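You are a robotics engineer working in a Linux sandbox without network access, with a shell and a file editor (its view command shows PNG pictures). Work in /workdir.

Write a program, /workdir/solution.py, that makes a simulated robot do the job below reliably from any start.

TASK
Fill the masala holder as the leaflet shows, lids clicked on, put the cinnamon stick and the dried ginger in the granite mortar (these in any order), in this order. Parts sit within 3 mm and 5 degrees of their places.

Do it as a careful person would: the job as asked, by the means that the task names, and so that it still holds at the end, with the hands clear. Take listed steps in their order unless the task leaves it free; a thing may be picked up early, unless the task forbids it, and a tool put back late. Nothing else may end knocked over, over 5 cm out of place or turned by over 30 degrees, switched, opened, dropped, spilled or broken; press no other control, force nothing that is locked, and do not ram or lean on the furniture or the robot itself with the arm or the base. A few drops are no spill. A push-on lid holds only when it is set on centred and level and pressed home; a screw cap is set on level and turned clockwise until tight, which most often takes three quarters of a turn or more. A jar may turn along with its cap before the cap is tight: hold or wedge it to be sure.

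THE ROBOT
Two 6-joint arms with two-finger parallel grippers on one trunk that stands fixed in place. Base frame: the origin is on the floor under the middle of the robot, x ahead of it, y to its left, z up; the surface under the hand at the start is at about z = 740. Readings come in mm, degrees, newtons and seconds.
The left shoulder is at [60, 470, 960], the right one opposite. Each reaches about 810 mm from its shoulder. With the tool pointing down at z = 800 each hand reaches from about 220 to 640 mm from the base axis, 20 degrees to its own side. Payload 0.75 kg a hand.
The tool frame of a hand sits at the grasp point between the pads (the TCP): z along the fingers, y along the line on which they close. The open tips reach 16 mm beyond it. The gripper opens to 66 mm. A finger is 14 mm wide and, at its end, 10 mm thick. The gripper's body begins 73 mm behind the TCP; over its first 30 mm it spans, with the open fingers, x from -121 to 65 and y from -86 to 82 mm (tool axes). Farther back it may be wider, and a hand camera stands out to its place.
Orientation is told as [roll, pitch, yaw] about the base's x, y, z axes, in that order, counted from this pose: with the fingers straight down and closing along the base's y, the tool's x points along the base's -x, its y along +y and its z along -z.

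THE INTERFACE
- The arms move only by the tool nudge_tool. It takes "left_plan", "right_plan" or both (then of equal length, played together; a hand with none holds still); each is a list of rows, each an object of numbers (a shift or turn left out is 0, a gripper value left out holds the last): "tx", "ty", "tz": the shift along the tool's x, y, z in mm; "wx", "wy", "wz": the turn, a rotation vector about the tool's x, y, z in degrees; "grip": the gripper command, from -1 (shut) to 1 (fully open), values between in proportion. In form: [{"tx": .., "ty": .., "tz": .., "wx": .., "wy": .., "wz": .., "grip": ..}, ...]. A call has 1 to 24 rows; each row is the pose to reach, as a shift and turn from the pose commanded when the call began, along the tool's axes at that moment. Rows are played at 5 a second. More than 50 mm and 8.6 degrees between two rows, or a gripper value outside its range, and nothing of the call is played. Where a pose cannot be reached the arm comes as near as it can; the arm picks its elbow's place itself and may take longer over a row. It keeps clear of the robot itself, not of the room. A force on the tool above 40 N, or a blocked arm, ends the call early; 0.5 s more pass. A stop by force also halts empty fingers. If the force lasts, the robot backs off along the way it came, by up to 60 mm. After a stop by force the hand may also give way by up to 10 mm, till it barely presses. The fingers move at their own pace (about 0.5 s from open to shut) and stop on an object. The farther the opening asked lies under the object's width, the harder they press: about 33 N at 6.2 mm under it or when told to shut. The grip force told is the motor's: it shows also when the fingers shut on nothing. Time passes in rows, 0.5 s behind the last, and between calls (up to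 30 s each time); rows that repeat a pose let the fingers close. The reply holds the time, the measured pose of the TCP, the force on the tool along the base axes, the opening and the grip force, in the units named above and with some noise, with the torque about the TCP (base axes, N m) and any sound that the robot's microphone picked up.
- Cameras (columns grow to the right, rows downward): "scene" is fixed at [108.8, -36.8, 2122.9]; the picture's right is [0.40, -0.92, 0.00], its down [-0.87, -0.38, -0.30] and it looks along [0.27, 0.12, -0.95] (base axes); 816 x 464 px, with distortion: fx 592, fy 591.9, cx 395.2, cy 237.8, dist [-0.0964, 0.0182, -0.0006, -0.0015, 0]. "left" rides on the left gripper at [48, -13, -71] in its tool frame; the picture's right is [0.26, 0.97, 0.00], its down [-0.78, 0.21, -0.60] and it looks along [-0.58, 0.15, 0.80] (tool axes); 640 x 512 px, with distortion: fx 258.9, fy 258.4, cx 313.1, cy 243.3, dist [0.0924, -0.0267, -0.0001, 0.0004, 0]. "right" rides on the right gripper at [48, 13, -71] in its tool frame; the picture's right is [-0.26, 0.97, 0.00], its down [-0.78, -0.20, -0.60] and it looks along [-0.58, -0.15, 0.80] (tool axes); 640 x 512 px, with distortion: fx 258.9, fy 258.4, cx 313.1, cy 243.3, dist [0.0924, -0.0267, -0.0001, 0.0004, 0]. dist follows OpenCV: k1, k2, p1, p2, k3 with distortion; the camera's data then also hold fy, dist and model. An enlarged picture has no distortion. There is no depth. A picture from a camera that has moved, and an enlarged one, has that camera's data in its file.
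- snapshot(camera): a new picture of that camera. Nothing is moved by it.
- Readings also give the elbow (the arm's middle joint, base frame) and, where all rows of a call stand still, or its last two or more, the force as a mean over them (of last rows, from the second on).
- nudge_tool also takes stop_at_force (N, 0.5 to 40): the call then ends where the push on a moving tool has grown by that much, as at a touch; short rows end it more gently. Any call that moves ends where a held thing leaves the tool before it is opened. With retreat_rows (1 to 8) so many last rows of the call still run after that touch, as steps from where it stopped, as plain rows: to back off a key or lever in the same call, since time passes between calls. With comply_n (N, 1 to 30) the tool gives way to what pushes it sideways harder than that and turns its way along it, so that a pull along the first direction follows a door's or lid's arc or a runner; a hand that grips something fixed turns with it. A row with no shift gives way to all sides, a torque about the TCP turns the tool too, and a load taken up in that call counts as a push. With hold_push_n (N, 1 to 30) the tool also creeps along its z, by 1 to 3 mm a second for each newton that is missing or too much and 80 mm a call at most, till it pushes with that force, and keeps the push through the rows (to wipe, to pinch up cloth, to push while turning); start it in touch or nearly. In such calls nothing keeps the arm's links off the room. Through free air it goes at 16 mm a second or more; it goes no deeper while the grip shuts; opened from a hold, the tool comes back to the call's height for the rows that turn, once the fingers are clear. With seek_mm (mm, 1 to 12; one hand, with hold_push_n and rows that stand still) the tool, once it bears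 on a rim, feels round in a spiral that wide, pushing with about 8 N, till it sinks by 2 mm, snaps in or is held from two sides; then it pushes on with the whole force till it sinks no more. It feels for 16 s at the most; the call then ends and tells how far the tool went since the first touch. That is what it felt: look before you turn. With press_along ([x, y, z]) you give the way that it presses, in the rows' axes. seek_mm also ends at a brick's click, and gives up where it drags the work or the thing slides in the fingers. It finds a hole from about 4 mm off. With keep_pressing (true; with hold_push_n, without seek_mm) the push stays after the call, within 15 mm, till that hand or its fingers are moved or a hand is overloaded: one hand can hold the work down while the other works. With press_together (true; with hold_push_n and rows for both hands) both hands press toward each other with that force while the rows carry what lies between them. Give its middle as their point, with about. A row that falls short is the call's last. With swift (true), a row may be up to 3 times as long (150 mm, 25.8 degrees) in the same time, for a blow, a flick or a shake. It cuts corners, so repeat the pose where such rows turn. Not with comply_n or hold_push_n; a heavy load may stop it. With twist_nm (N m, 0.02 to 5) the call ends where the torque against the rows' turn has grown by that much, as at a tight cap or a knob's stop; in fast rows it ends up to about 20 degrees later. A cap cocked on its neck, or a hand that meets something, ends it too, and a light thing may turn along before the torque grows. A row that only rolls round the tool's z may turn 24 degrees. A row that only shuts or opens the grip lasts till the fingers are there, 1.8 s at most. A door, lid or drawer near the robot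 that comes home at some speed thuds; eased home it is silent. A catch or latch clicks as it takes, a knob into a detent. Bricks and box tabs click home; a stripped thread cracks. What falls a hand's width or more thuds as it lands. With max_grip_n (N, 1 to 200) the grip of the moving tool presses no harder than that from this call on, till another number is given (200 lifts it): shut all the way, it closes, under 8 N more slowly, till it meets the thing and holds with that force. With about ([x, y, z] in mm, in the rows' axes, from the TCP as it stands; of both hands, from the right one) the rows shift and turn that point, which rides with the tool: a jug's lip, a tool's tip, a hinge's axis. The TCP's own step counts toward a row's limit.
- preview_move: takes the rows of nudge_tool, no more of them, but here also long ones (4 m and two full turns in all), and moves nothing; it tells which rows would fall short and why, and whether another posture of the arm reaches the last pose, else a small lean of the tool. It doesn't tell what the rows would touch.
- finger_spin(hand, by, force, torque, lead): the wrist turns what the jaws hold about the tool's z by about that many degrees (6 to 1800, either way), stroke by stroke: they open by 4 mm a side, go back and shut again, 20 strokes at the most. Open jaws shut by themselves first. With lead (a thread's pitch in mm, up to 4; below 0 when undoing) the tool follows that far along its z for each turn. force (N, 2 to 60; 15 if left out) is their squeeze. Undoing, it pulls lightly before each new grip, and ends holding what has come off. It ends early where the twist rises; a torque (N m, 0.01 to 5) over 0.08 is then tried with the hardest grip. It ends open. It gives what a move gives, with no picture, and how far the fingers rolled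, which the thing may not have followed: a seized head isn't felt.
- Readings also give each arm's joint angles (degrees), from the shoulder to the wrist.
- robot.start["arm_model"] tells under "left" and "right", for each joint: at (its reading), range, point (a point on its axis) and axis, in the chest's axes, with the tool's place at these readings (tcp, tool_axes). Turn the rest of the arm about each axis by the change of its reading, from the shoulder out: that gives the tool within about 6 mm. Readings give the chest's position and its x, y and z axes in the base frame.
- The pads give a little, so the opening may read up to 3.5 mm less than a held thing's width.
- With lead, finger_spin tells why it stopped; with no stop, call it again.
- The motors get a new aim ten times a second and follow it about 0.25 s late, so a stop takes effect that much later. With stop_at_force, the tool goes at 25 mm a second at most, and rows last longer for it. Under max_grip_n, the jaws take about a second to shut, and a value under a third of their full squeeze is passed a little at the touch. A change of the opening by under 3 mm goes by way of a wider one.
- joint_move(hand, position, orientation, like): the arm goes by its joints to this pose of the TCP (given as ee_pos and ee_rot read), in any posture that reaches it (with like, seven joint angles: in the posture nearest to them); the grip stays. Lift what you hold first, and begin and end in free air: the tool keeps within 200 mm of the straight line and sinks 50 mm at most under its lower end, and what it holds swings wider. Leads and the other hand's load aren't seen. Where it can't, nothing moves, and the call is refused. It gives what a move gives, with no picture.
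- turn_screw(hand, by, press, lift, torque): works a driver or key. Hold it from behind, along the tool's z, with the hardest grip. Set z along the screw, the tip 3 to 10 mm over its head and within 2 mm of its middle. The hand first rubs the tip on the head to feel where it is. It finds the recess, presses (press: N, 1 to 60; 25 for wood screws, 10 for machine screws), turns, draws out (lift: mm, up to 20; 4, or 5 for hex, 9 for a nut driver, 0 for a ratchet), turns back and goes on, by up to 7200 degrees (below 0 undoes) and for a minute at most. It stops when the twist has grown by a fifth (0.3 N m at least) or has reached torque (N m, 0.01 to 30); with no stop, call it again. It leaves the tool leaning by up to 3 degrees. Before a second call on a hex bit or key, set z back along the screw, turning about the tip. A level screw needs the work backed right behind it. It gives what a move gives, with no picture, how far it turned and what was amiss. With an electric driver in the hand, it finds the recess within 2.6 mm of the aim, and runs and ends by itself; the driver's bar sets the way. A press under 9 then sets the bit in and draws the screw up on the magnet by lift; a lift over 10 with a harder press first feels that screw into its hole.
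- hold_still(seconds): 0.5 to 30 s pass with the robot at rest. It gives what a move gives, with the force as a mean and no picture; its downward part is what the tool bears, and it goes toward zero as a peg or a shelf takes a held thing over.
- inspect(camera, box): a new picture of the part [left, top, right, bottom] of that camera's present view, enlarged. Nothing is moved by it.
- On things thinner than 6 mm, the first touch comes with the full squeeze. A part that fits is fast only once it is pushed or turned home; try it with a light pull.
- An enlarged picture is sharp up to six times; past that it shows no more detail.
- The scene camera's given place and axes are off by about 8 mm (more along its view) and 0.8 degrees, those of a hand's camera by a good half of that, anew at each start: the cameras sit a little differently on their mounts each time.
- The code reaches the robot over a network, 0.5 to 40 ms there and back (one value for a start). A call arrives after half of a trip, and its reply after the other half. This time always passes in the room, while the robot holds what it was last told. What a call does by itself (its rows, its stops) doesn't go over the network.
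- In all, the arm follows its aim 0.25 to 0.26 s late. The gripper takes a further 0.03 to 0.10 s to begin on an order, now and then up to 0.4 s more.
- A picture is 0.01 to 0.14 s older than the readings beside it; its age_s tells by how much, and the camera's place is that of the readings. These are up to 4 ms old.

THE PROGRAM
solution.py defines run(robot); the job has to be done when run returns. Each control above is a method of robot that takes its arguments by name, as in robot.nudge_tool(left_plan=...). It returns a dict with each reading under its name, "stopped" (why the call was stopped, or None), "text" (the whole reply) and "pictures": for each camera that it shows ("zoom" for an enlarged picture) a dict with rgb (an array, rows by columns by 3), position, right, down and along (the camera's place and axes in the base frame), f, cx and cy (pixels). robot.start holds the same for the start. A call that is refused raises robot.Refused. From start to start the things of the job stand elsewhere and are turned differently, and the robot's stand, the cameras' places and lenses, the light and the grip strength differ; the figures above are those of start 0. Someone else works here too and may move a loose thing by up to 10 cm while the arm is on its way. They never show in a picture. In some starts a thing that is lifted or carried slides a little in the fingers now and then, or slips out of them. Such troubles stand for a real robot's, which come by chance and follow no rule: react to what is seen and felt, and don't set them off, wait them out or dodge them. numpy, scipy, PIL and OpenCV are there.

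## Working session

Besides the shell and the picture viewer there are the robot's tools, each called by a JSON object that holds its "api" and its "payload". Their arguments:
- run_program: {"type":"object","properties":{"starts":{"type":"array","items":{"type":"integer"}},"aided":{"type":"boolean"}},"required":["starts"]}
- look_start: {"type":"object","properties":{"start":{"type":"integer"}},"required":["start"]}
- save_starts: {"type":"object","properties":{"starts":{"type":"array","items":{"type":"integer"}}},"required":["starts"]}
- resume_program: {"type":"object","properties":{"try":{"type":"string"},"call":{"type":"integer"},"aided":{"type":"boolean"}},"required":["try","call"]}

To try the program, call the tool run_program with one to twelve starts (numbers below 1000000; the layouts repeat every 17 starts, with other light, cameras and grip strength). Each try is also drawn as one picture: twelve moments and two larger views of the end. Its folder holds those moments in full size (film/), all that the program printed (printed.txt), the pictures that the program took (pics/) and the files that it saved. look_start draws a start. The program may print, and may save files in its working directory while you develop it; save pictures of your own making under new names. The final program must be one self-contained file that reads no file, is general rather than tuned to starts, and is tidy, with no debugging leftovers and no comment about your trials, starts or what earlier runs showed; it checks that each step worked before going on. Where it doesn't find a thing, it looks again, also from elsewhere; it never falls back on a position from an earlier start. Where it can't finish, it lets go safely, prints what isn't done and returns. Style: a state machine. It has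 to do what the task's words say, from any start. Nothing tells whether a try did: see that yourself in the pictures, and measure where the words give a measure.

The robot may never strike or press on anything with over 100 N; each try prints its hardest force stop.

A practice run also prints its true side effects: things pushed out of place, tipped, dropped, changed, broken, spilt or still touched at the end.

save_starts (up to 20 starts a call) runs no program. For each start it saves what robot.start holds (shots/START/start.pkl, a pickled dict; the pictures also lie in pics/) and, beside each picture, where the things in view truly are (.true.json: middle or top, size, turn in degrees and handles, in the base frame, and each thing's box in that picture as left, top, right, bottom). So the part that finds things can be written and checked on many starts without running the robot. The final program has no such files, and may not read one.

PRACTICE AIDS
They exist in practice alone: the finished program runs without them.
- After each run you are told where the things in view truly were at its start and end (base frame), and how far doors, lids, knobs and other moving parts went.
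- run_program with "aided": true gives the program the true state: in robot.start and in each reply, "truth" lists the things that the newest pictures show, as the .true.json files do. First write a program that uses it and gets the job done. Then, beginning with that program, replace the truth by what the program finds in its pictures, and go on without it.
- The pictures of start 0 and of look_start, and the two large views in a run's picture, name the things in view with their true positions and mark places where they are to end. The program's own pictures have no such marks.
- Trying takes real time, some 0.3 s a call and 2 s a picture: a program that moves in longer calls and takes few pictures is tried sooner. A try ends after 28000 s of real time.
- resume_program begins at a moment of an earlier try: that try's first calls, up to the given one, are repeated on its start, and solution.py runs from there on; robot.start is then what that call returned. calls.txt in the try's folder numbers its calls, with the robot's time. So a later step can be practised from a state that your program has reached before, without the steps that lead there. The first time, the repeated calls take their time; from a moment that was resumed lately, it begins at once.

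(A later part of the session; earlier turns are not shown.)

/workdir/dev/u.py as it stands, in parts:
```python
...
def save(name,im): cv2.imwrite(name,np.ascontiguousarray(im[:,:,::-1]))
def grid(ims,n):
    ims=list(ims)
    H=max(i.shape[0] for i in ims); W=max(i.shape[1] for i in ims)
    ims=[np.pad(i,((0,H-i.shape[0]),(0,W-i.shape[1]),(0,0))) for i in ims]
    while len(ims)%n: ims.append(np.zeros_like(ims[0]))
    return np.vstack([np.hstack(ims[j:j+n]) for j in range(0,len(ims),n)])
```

```bash
cd /workdir; ls; ls dev runs; cat dev/exp_base.py
```

```text
dev
pics
runs
shots
solution.py
start0
dev:
exp_base.py
plot.py
u.py
vis0.py

runs:
002_start0
003_start0
004_start0
004_start1
004_start17
004_start5
005_start0
005_start6
006_start0
006_start6
007_start6
008_start13
008_start2
008_start3
import numpy as np, pickle, time
from scipy.spatial.transform import Rotation as Rot
R0=np.diag([-1.,1,-1])
SH={'left':np.array([60.,470,960]),'right':np.array([60.,-470,960])}
SG={'left':np.array([-1,1,1,-1,1,-1.]),'right':np.ones(6)}
def Rz(a): c,s=np.cos(a),np.sin(a); return np.array([[c,-s,0],[s,c,0],[0,0,1]])
def Ry(a): c,s=np.cos(a),np.sin(a); return np.array([[c,0,s],[0,1,0],[-s,0,c]])
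def fk(h,q):
    A=Rz(q[0]); e=SH[h]+A@Ry(q[1])@[59.5,0,300.]; B=A@Ry(q[1]+q[2]); w=e+300*B[:,2]
    R=B@Rz(q[3])@Ry(q[4])@Rz(q[5]); return w+199.75*R[:,2],R
def ik(h,p,R):
    w=p-199.75*R[:,2]-SH[h]; q1=np.arctan2(w[1],w[0]); d=np.linalg.norm(w); L=np.hypot(59.5,300); off=np.arctan2(59.5,300)
    c=(d*d-L*L-9e4)/(2*L*300)
    if abs(c)>1: return None
    g=np.arccos(c); a=np.arctan2(np.hypot(w[0],w[1]),w[2])-np.arctan2(300*np.sin(g),L+300*np.cos(g))
    q2=a-off; q3=g+off; M=(Rz(q1)@Ry(q2+q3)).T@R
    return np.array([q1,q2,q3,np.arctan2(M[1,2],M[0,2]),np.arccos(M[2,2]),np.arctan2(M[2,1],-M[2,0])])
def pose(r,h):
    return np.array(r[h+'_ee_pos'],float), Rot.from_euler('xyz',r[h+'_ee_rot'],degrees=True).as_matrix()@R0
def joints(r,h): return np.radians(np.delete(r[h+'_joint angles'],2))*SG[h]
def tool(az,tilt,roll=0): return Rz(np.radians(az))@Ry(np.radians(180-tilt))@Rz(np.radians(roll))
def row(c,p,R):
    d=c[1].T@(p-c[0]); w=Rot.from_matrix(c[1].T@R).as_rotvec(degrees=True)
    return dict(zip(('tx','ty','tz','wx','wy','wz'),map(float,[*d,*w])))
LOG=None
class Rig:
    def __init__(s,robot):
        global LOG; LOG=open('out.txt','w',buffering=1)
        s.robot=robot; s.r=robot.start; s.cmd={h:pose(s.r,h) for h in SH}; s.log=[]
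    def play(s,h,poses,grip=None,tag='',**k):
        fine=[]; a=s.cmd[h]
        for b in poses:
            w=Rot.from_matrix(a[1].T@b[1]).as_rotvec(); n=max(1,int(np.ceil(max(np.linalg.norm(b[0]-a[0])/49,np.degrees(np.linalg.norm(w))/8.4))))
            fine+=[(a[0]+(b[0]-a[0])*i/n,a[1]@Rot.from_rotvec(w*i/n).as_matrix()) for i in range(1,n+1)]; a=b
        poses=fine
        for i in range(0,len(poses),24):
            ch=poses[i:i+24]
            rows=[row(s.cmd[h],*x) for x in ch]
            if grip is not None: rows[0]['grip']=grip
            s.r=s.robot.nudge_tool(**{h+'_plan':rows},**k)
            s.cmd[h]=ch[-1]
            s.log.append(dict(h=h,tag=tag,cmd=ch[-1],r={a:b for a,b in s.r.items() if a not in('text','pictures')}))
            if s.r['stopped']:
                print('STOP',s.r['stopped'],file=LOG)
                if 'measured one' in s.r['stopped']: s.cmd[h]=pose(s.r,h)
                break
        return s.r
    def go(s,h,p,R,hold=0,step=40,**k):
        p0,Q=s.cmd[h]; p=np.array(p,float); w=Rot.from_matrix(Q.T@R).as_rotvec()
        n=max(1,int(np.ceil(max(np.linalg.norm(p-p0)/step,np.degrees(np.linalg.norm(w))/8))))
        return s.play(h,[(p0+(p-p0)*i/n,Q@Rot.from_rotvec(w*i/n).as_matrix()) for i in list(range(1,n+1))+[n]*hold],**k)
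    def snap(s,cam,tag=''):
        p=s.robot.snapshot(camera=cam)['pictures'][cam]
        s.log.append(dict(pic={k:v for k,v in p.items() if k!='rgb'},cam=cam,tag=tag,n=len(s.log)))
        return p
    def dump(s): pickle.dump(s.log,open('log.pkl','wb'))
```

```bash
cd /workdir; cat dev/u.py; cat dev/vis0.py; cat /tmp/c.py; cat dev/plot.py
```

```text
import json, numpy as np, cv2, pickle, glob
def load(path):
    d=json.load(open(path+'.json'))
    for k in ('position','right','down','along'): d[k]=np.array(d[k],float)
    d['rgb']=cv2.imread(path+'.png')[:,:,::-1].copy()
    return d
def proj(p,X):
    X=np.asarray(X,float); d=X-p['position']
    z=d@p['along']; x=d@p['right']/z; y=d@p['down']/z
    if p.get('dist') is not None:
        k1,k2,p1,p2,k3=p['dist']; r2=x*x+y*y; f=1+k1*r2+k2*r2*r2+k3*r2**3
        x,y=x*f+2*p1*x*y+p2*(r2+2*x*x), y*f+p1*(r2+2*y*y)+2*p2*x*y
    return np.stack([p['f']*x+p['cx'],p.get('fy',p['f'])*y+p['cy']],-1)
def ortho(p,x0,x1,y0,y1,z,s):
    xs=x1-np.arange(int((x1-x0)*s))/s; ys=y1-np.arange(int((y1-y0)*s))/s
    X=np.stack(np.broadcast_arrays(xs[:,None],ys[None,:],z),-1)
    uv=proj(p,X).astype(np.float32)
    return cv2.remap(p['rgb'],uv[...,0],uv[...,1],cv2.INTER_CUBIC)
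def save(name,im): cv2.imwrite(name,np.ascontiguousarray(im[:,:,::-1]))
def grid(ims,n):
    ims=list(ims)
    H=max(i.shape[0] for i in ims); W=max(i.shape[1] for i in ims)
    ims=[np.pad(i,((0,H-i.shape[0]),(0,W-i.shape[1]),(0,0))) for i in ims]
    while len(ims)%n: ims.append(np.zeros_like(ims[0]))
    return np.vstack([np.hstack(ims[j:j+n]) for j in range(0,len(ims),n)])
import numpy as np, cv2
from scipy.spatial.transform import Rotation as Rot
def rv(v): return cv2.Rodrigues(np.asarray(v,float))[0]
class Pic:
    def __init__(s,p):
        s.rgb=p['rgb']; s.f=np.array([p['f'],p.get('fy',p['f'])]); s.c=np.array([p['cx'],p['cy']])
        s.dist=np.asarray(p['dist'],float) if p.get('dist') is not None else np.zeros(5)
        s.p=np.array(p['position'],float); M=np.stack([p['right'],p['down'],p['along']],1)
        U,_,V=np.linalg.svd(M); s.R=U@V
        s.img=cv2.GaussianBlur(s.rgb.astype(np.float32),(0,0),0.7)
    def px(s,Xc):
        z=np.maximum(Xc[...,2],1e-3); x=Xc[...,0]/z; y=Xc[...,1]/z
        k1,k2,p1,p2,_=s.dist; r2=np.minimum(x*x+y*y,2.8); f=1+k1*r2+k2*r2*r2
        return np.stack([x*f+2*p1*x*y+p2*(r2+2*x*x),y*f+p1*(r2+2*y*y)+2*p2*x*y],-1)*s.f+s.c
    def sample(s,uv,img=None):
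        sh=uv.shape[:-1]; m=uv.reshape(-1,sh[-1],2).astype(np.float32)
        return cv2.remap(s.img if img is None else img,m,None,cv2.INTER_LINEAR,borderMode=cv2.BORDER_REPLICATE).reshape(*sh,-1)
    def inside(s,uv,m=4):
        H,W=s.rgb.shape[:2]; return (uv[...,0]>m)&(uv[...,0]<W-1-m)&(uv[...,1]>m)&(uv[...,1]<H-1-m)
def circle(c,r,n):
    a=np.arange(n)*2*np.pi/n; d=np.stack([np.cos(a),np.sin(a),0*a],1)
    return np.array(c)+r*d, np.cross([0,0,1],d), -d
def rect(c,w,h,step):
    P=[];T=[];D=[]
    for d,t,a,b in (((1,0,0),(0,1,0),w,h),((-1,0,0),(0,1,0),w,h),((0,1,0),(1,0,0),h,w),((0,-1,0),(1,0,0),h,w)):
        n=max(2,int(b/step)); s=((np.arange(n)+.5)/n-.5)*(b-2)
        P.append(np.array(c)+np.array(d)*a/2+s[:,None]*np.array(t)); T.append(np.tile(t,(n,1))); D.append(-np.tile(d,(n,1)))
    return np.vstack(P),np.vstack(T),np.vstack(D)
WOOD=np.array([165,115,80.])
RING=np.array([[178,76,72],[95,148,88],[82,106,168],[232,190,75.]])
def holder_model(step=4):
    out=[]
    def add(g,col,name):
        w=np.array(col,float); w=w/np.linalg.norm(w); out.append((*g,np.tile(w,(len(g[0]),1)),np.full(len(g[0]),name)))
    for i,u in enumerate((-120,-40,40,120)):
        add(circle((u,66,0),28.6,int(180/step)),RING[i]-WOOD,i)
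        add(rect((u,26,0),62,14,step),(1,1.3,1.5),4+i)
    add(circle((-85,-46,0),35.5,int(220/step)),(-1,-.6,-.3),8)
    add(rect((75.4,-22,0),101,32.5,step),(-1,-.6,-.3),9)
    add(rect((75.4,-74,0),95,29,step),(-1,-.6,-.3),10)
    return [np.concatenate(x) for x in zip(*out)]
def normals(pic,Pc,Tc,Dc):
    uv=pic.px(Pc); t=pic.px(Pc+.2*Tc)-uv; n=np.stack([-t[...,1],t[...,0]],-1); n/=np.linalg.norm(n,axis=-1,keepdims=True)+1e-9
    d=pic.px(Pc+.2*Dc)-uv; n*=np.sign((n*d).sum(-1))[...,None]
    return uv,n
def response(pic,uv,n,W,K):
    s=np.arange(-K-1,K+2.); prof=pic.sample(uv[:,None]+s[None,:,None]*n[:,None])
    g=(prof[:,2:]-prof[:,:-2]); mean=(prof[:,2:]+prof[:,:-2]).mean(-1)/2+10
    dot=(g*W[:,None]).sum(-1); mag=np.linalg.norm(g,axis=-1)+1e-6
    cos=dot/mag
    return np.where(cos>.6,dot,0), np.where(cos>.6,dot/mean,0), prof[:,1:-1]
def coarse(pic,model,p,R,ang=7,):
    """search over camera rotations; p,R camera pose in the model frame"""
    P,T,D,W,_=model; best=(-1,None)
    K=int(np.radians(ang)*pic.f[0]*1.6)
    Pc=(P-p)@R; uv,n=normals(pic,Pc,T@R,D@R); ok=pic.inside(uv,-15)&(Pc[:,2]>20)
    Pc,uv,n,W=Pc[ok][::2],uv[ok][::2],n[ok][::2],W[ok][::2]
    g=np.arange(-ang,ang+.01,.7); H=np.radians(np.stack(np.meshgrid(g,g,g[::2]),-1).reshape(-1,3))
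    Rs=Rot.from_rotvec(H).as_matrix()
    U=pic.px(np.einsum('nj,hjk->hnk',Pc,Rs))
    im=cv2.GaussianBlur(pic.img,(0,0),1.2)
    a=pic.sample(U+2.2*n,im); b=pic.sample(U-2.2*n,im)
    gr=(a-b); dot=(gr*W).sum(-1); cos=dot/(np.linalg.norm(gr,axis=-1)+3)
    sc=(np.clip(dot/((a+b).mean(-1)/2+10)/.15,0,1)*(cos>.7)*pic.inside(U)*(np.minimum(a.max(-1),b.max(-1))>35)).sum(1)
    i=sc.argmax(); return R@Rs[i],sc[i]/max(1,len(Pc))
def refine(pic,model,p,R,Ks=(10,7,4,3,2,2),sp=8.,sr=4.):
    P,T,D,W,name=model; x=np.zeros(6); prior=1/np.r_[[sp]*3,[np.radians(sr)]*3]**2
    for K in Ks:
        f=lambda x:(P-(p+x[:3]))@(R@rv(x[3:]))
        Rc=R@rv(x[3:]); Pc=f(x); uv,n=normals(pic,Pc,T@Rc,D@Rc); ok=pic.inside(uv)&(Pc[:,2]>20)
        raw,rel,prof=response(pic,uv,n,W,K+1)
        sc=np.minimum(rel,.3)*(1+.05*rel)*np.exp(-.5*(np.arange(-K-1,K+2)/K)**2)
        pk=(raw[:,1:-1]>=raw[:,2:])&(raw[:,1:-1]>raw[:,:-2]); j=(sc[:,1:-1]*pk).argmax(1)+1; I=np.arange(len(j))
        a,b,c=raw[I,j-1],raw[I,j],raw[I,j+1]; off=j-K-1+np.clip(.5*(a-c)/(a-2*b+c-1e-9),-.5,.5)
        ok&=(rel[I,j]>.05)&pk[I,j-1]
        tgt=uv+off[:,None]*n
        for it in range(4):
            u0=pic.px(f(x)); r=((tgt-u0)*n).sum(1)
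            J=np.stack([((pic.px(f(x+d))-u0)*n).sum(1)/d.sum() for d in np.diag([.01]*3+[1e-4]*3)],1)
            w=ok/(1+(r/(.25*K))**2)**2/ .5**2
            Hs=J.T@(J*w[:,None])+np.diag(prior); x=x+np.linalg.solve(Hs,J.T@(w*r)-prior*x)
    good=ok&(np.abs(r)<1)
    return p+x[:3],R@rv(x[3:]),dict(n=good.sum(),vis=(pic.inside(uv)&(Pc[:,2]>20)).sum(),rms=np.sqrt((r[good]**2).mean()) if good.any() else 9,uv=uv,good=good,cov=np.linalg.inv(Hs),r=r,tgt=tgt,nrm=n)
import sys,time; sys.path.insert(0,'/workdir/dev')
from u import *
from exp_base import *
from vis0 import *
from scipy.optimize import least_squares
np.set_printoptions(precision=2,suppress=True,linewidth=170)
out=pickle.load(open('/tmp/pnp.pkl','rb'))
def grav(h,q):
    A=Rz(q[0]); s=SH[h]; e=s+A@Ry(q[1])@[60,0,300.]; B=A@Ry(q[1]+q[2]); w=e+300*B[:,2]; C=B@Rz(q[3]); R=C@Ry(q[4])@Rz(q[5])
    ax=[A[:,2],A[:,1],A[:,1],B[:,2],C[:,1],R[:,2]]; pt=[s,s,e,w,w,w]
    ms=[((s+e)/2,1.3,1),((e+w)/2,1.0,2),(w+80*R[:,2]-10*R[:,0],.9,5)]
    return np.array([sum(np.cross(c-pt[j],[0,0,-9.81*m])@ax[j] for c,m,k in ms if k>=j) for j in range(6)])/1000
for s in out:
  for h in SH:
    E=[e for e in out[s] if e['h']==h]
    for e in E:
        tp,tR=pose(e['r'],h); e['q']=ik(h,tp,tR); e['cp']=tR.T@(e['pp']-tp); e['cR']=tR.T@e['pR']; e['g']=grav(h,e['q']); e['lag']=ik(h,*e['cmd'])-e['q']
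    dq=np.diff([E[0]['q']]+[e['q'] for e in E],axis=0)
    for mode in (0,1,2):
        def res(x,raw=False):
            o=[]
            for e,d in zip(E,dq):
                q=e['q']+np.radians(x[:6]+(mode>0)*x[15:21]*e['g']+(mode>1)*x[21:27]*np.tanh(d/.02))
                p,R=fk(h,q); P=p+R@(e['cp']+x[6:9]); Q=R@e['cR']@rv(np.radians(x[9:12]))
                Hh=Rz(np.radians(x[14])); c=np.array([500,66,766.]); Pm=Hh@(e['P']-c)+c+[x[12],x[13],0]; Qm=Hh@e['Q']
                o.append(np.r_[(P-Q@e['cR'].T@e['cp'])-(Pm-Qm@e['cR'].T@e['cp']),Rot.from_matrix((Q@e['cR'].T).T@Qm@e['cR'].T).as_rotvec(degrees=True)])
            o=np.array(o)
            if raw: return o
            return np.r_[(o/[.3,.3,.3,.1,.1,.1]).ravel(),x/np.r_[[2]*6,[3]*3,[.3]*3,.4,.4,.3,[1]*12]]
        r=least_squares(res,np.zeros(27)); x=r.x
        print(s,h[0],mode,'res',res(x,1).std(0),'off',x[:6],*(['cam',x[6:12]] if mode==0 else ['flex',x[15:21]] if mode==1 else ['bl',x[21:27]]))
import numpy as np, cv2
def panel(series,W=400,H=300,title=''):
    im=np.full((H,W,3),255,np.uint8); al=np.vstack([np.c_[x,y] for x,y in series]); lo=al.min(0); hi=al.max(0)+1e-9
    f=lambda x,y:(int(40+(x-lo[0])/(hi[0]-lo[0])*(W-50)),int(H-20-(y-lo[1])/(hi[1]-lo[1])*(H-40)))
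    cv2.line(im,f(lo[0],0),f(hi[0],0),(200,200,200)); cv2.line(im,f(0,lo[1]),f(0,hi[1]),(200,200,200))
    for (x,y),c in zip(series,[(255,0,0),(0,0,255),(0,150,0),(200,0,200),(0,150,150),(0,0,0)]*3):
        P=[f(a,b) for a,b in zip(x,y)]
        for a,b in zip(P,P[1:]): cv2.line(im,a,b,c,1,cv2.LINE_AA)
        for a in P: cv2.circle(im,a,2,c,-1)
    cv2.putText(im,'%s x %.2f..%.2f y %.2f..%.2f'%(title,lo[0],hi[0],lo[1],hi[1]),(5,13),0,.42,(0,0,0))
    return im
```

View /workdir/start0/pics/000_scene.png

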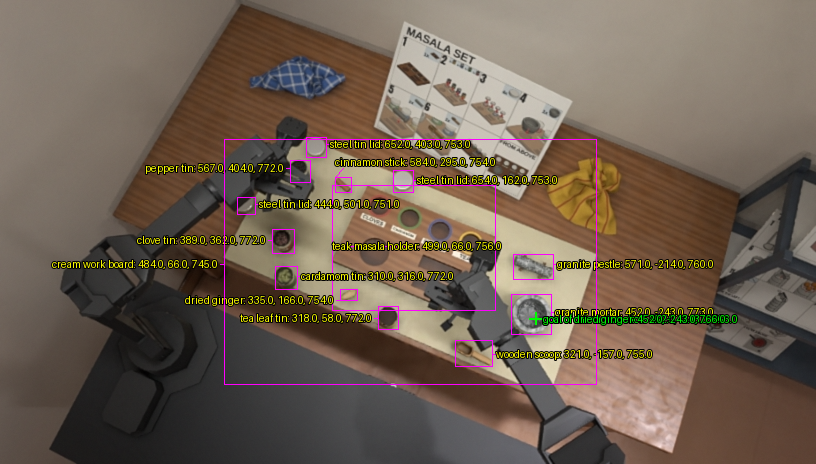

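```bash
cd /workdir; ls runs/008_start2 runs/008_start2/pics runs/003_start0/pics; cat /tmp/a.py; cat shots/0/pics/*scene.true.json | head -c 3000; ls shots/0 shots/0/pics
```

```text
runs/003_start0/pics:
000_left.json
000_left.png
000_right.json
000_right.png
000_scene.json
000_scene.png
004_scene.json
004_scene.png
005_zoom.json
005_zoom.png
006_zoom.json
006_zoom.png
007_zoom.json
007_zoom.png
008_zoom.json
008_zoom.png
009_zoom.json
009_zoom.png
010_zoom.json
010_zoom.png
011_zoom.json
011_zoom.png
012_zoom.json
012_zoom.png
013_zoom.json
013_zoom.png
014_zoom.json
014_zoom.png

runs/008_start2:
calls.txt
film
film.png
log.pkl
out.txt
pics
printed.txt
solution.py

runs/008_start2/pics:
000_left.json
000_left.png
000_right.json
000_right.png
000_scene.json
000_scene.png
006_scene.json
006_scene.png
086_left.json
086_left.png
088_left.json
088_left.png
090_left.json
090_left.png
093_left.json
093_left.png
095_left.json
095_left.png
182_right.json
182_right.png
184_right.json
184_right.png
186_right.json
186_right.png
188_right.json
188_right.png
191_right.json
191_right.png
210_right.json
210_right.png
214_right.json
214_right.png
218_right.json
218_right.png
222_right.json
222_right.png
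226_right.json
226_right.png
231_right.json
231_right.png
import sys,time; sys.path.insert(0,'/workdir/dev')
from u import *
from vis0 import *
from exp_base import *
from scipy.optimize import least_squares
np.set_printoptions(precision=2,suppress=True,linewidth=170)
# platform corners
def ray(p,uv):
    K=np.array([[p['f'],0,p['cx']],[0,p['fy'],p['cy']],[0,0,1]]); x=cv2.undistortPoints(np.array([[uv]],float),K,np.array(p['dist'],float))[0,0]
    d=x[0]*p['right']+x[1]*p['down']+p['along']; return d/np.linalg.norm(d)
def tri(obs):
    A=0;b=0
    for s,uv in obs:
        p=pickle.load(open(f'shots/{s}/start.pkl','rb'))['pictures']['scene']; d=ray(p,uv); M=np.eye(3)-np.outer(d,d); A=A+M; b=b+M@p['position']
    return np.linalg.solve(A,b)
print('front left',tri([(12,(196,77)),(15,(206,109)),(13,(131,262)),(3,(161,256))]))
# finger lines
def model(m):
    P=[];T=[];D=[]
    for s in (1,-1):
        A=np.array([m[0],33*s,16]);B=np.array([-m[0],(33+m[1])*s,16]);C=np.array([m[3],(33+m[2])*s,-22]);E=np.array([m[4],(33+m[5])*s,-7])
        for a,b,n,d in ((A,B,5,[0,0,-1]),(B,C,24,[1,0,0]),(A,E,20,[-1,0,0])):
            t=np.linspace(.2,.8,n) if n==5 else np.linspace(.06,1,n); P.append(a+t[:,None]*(b-a)); T.append(np.tile((b-a)/np.linalg.norm(b-a),(n,1))); D.append(np.tile(d,(n,1)))
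    P=np.vstack(P); return [P,np.vstack(T),np.vstack(D).astype(float),np.tile(-np.ones(3)/3**.5,(len(P),1)),np.zeros(len(P))]
pics=[]
for s in range(17):
    d=pickle.load(open(f'shots/{s}/start.pkl','rb'))
    for h in SH:
        pic=Pic(d['pictures'][h]); tp,tR=pose(d,h); pics.append((h,pic,tR.T@(pic.p-tp),tR.T@pic.R))
for h in SH: print(h,np.mean([p[2] for p in pics if p[0]==h],0),np.round(np.mean([p[3] for p in pics if p[0]==h],0).T,4).tolist())
m=np.array([5.2,0,0,-11.7,10.4,8.4])
def search(pic,M,p,R):
    P,T,D,W,_=M; uv,n=normals(pic,(P-p)@R,T@R,D@R); g=np.arange(-11,11.1,1); H=np.stack(np.meshgrid(g,g,g),-1).reshape(-1,3)
    U=pic.px((P[None,::2]-p-H[:,None])@R); G=np.log(pic.img.max(-1)+10)
    sc=np.clip(pic.sample(U-2.5*n[::2],G)-pic.sample(U+2.5*n[::2],G),-.6,.6)[...,0].sum(1); return p+H[sc.argmax()]
for it in range(2):
    M=model(m); obs=[]
    for h,pic,p,R in pics:
        p1=search(pic,M,p,R); p2,R2,inf=refine(pic,M,p1,R,Ks=(12,8,5) if it==0 else (6,4,3),sr=.2); obs.append((p2-p,inf))
    def res(x):
        P=model(x[:6])[0]; o=[]
        for i,((h,pic,p,R),(dp,inf)) in enumerate(zip(pics,obs)):
            y=x[6+6*i:12+6*i]; o.append(((pic.px((P-p-y[:3])@(R@rv(np.radians(y[3:]))))-inf['tgt'])*inf['nrm']).sum(1)/.5); o.append(y/[12.5,12.5,12.5,.15,.15,.15])
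        return np.concatenate(o)
    r=least_squares(res,np.r_[m,np.concatenate([np.r_[o[0],0,0,0] for o in obs])],loss='cauchy',f_scale=2,max_nfev=25,x_scale='jac'); m=r.x[:6]; Y=r.x[6:].reshape(-1,6)
    print(m,np.median(abs(r.fun))*.5,Y.mean(0),Y.std(0),[int(o[1]['n']) for o in obs])
ims=[]
for i in (0,1,6,7):
    h,pic,p,R=pics[i]; im=pic.rgb.copy()
    for u in pic.px((model(m)[0]-p-Y[i,:3])@(R@rv(np.radians(Y[i,3:])))): cv2.circle(im,tuple(np.round(u).astype(int)),1,(0,255,0),-1)
    ims.append(im[130:400,100:540]); print(i,Y[i])
save('/tmp/m.png',grid(ims,2))

print(np.c_[Y[::2],Y[1::2]]); print(Y[::2].mean(0),Y[1::2].mean(0)){"time_s": 0.0, "things": [{"name": "teak masala holder", "centre": [499.0, 66.0, 756.0], "size": [340.0, 210.0, 20.0], "yaw": -90.0, "tilt": 0, "foot_top_z": [746.0, 766.0], "box": [332, 185, 495, 310]}, {"name": "clove tin", "centre": [389.0, 362.0, 772.0], "size": [44.0, 44.0, 52.0], "yaw": -88.0, "tilt": 0, "foot_top_z": [746.0, 798.0], "box": [272, 229, 294, 253]}, {"name": "cardamom tin", "centre": [310.0, 316.0, 772.0], "size": [44.0, 44.0, 52.0], "yaw": 137.0, "tilt": 0, "foot_top_z": [746.0, 798.0], "box": [275, 266, 297, 289]}, {"name": "pepper tin", "centre": [567.0, 404.0, 772.0], "size": [44.0, 44.0, 52.0], "yaw": -119.0, "tilt": 0, "foot_top_z": [746.0, 798.0], "box": [290, 160, 310, 182]}, {"name": "tea leaf tin", "centre": [318.0, 58.0, 772.0], "size": [44.0, 44.0, 52.0], "yaw": -107.0, "tilt": 0, "foot_top_z": [746.0, 798.0], "box": [378, 306, 398, 329]}, {"name": "granite mortar", "centre": [452.0, -243.0, 773.0], "size": [91.0, 91.0, 54.0], "yaw": 107.0, "tilt": 0, "foot_top_z": [746.0, 800.0], "box": [511, 294, 551, 334]}, {"name": "granite pestle", "centre": [571.0, -214.0, 760.0], "size": [96.0, 29.0, 29.0], "yaw": -90.0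, "tilt": 9, "foot_top_z": [744.0, 777.0], "box": [513, 254, 553, 279]}, {"name": "wooden scoop", "centre": [321.0, -157.0, 755.0], "size": [90.0, 26.0, 18.0], "yaw": -95.0, "tilt": 0, "foot_top_z": [746.0, 764.0], "box": [455, 340, 492, 366]}, {"name": "steel tin lid", "centre": [654.0, 162.0, 753.0], "size": [52.0, 52.0, 15.0], "yaw": 120.0, "tilt": 0, "foot_top_z": [746.0, 761.0], "box": [393, 170, 413, 192]}, {"name": "steel tin lid", "centre": [444.0, 501.0, 751.0], "size": [52.0, 52.0, 15.0], "yaw": -99.0, "tilt": 9, "foot_top_z": [739.0, 763.0], "box": [237, 197, 255, 214]}, {"name": "steel tin lid", "centre": [652.0, 403.0, 753.0], "size": [52.0, 52.0, 15.0], "yaw": 110.0, "tilt": 0, "foot_top_z": [746.0, 761.0], "box": [306, 137, 326, 157]}, {"name": "steel tin lid", "centre": [558.0, 564.0, 747.0], "size": [52.0, 52.0, 15.0], "yaw": -8.0, "tilt": 0, "foot_top_z": [740.0, 755.0]}, {"name": "cinnamon stick", "centre": [584.0, 295.0, 754.0], "size": [42.0, 15.0, 15.0], "yaw": 70.0, "tilt": 0, "foot_top_z": [746.0, 761.0], "box": [335, 177, 351, 192]}, {"name": "dried ginger", "centre": [335.0, 166.0, 754.0], "size": [44.0, 19.0, 17.0], "yaw": -42.0, "tilt": 0, "foot_top_z": [746.0, 763.0], "box": [340, 289, 357, 300]}, {"name": "cream work board", "centre": [484.0, 66.0, 745.0], "size": [840.0, 370.0, 11.0], "yaw": -90.0, "tilt": 0, "foot_top_z": [740.0, 751.0], "box": [224, 139, 596, 384]}]}shots/0:
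pics
start.pkl

shots/0/pics:
000_left.json
000_left.png
000_left.true.json
000_right.json
000_right.png
000_right.true.json
000_scene.json
000_scene.png
000_scene.true.json
```

```bash
cd /workdir; cat > /tmp/v.py <<'E'
import sys; sys.path.insert(0,'/workdir/dev')
from u import *
ims=[cv2.imread(f'runs/008_start3/pics/{n}')[:,:,::-1] for n in sorted(__import__('os').listdir('runs/008_start3/pics')) if n.endswith('right.png')][-6:]
save('/tmp/m.png',grid(ims,3))
ims=[cv2.imread(f'runs/003_start0/pics/{n:03d}_zoom.png')[:,:,::-1] for n in range(5,15)]
save('/tmp/m2.png',grid([cv2.resize(i,None,fx=.75,fy=.75,interpolation=cv2.INTER_AREA) for i in ims],3))
E
python /tmp/v.py
```

```text
(no output)
```

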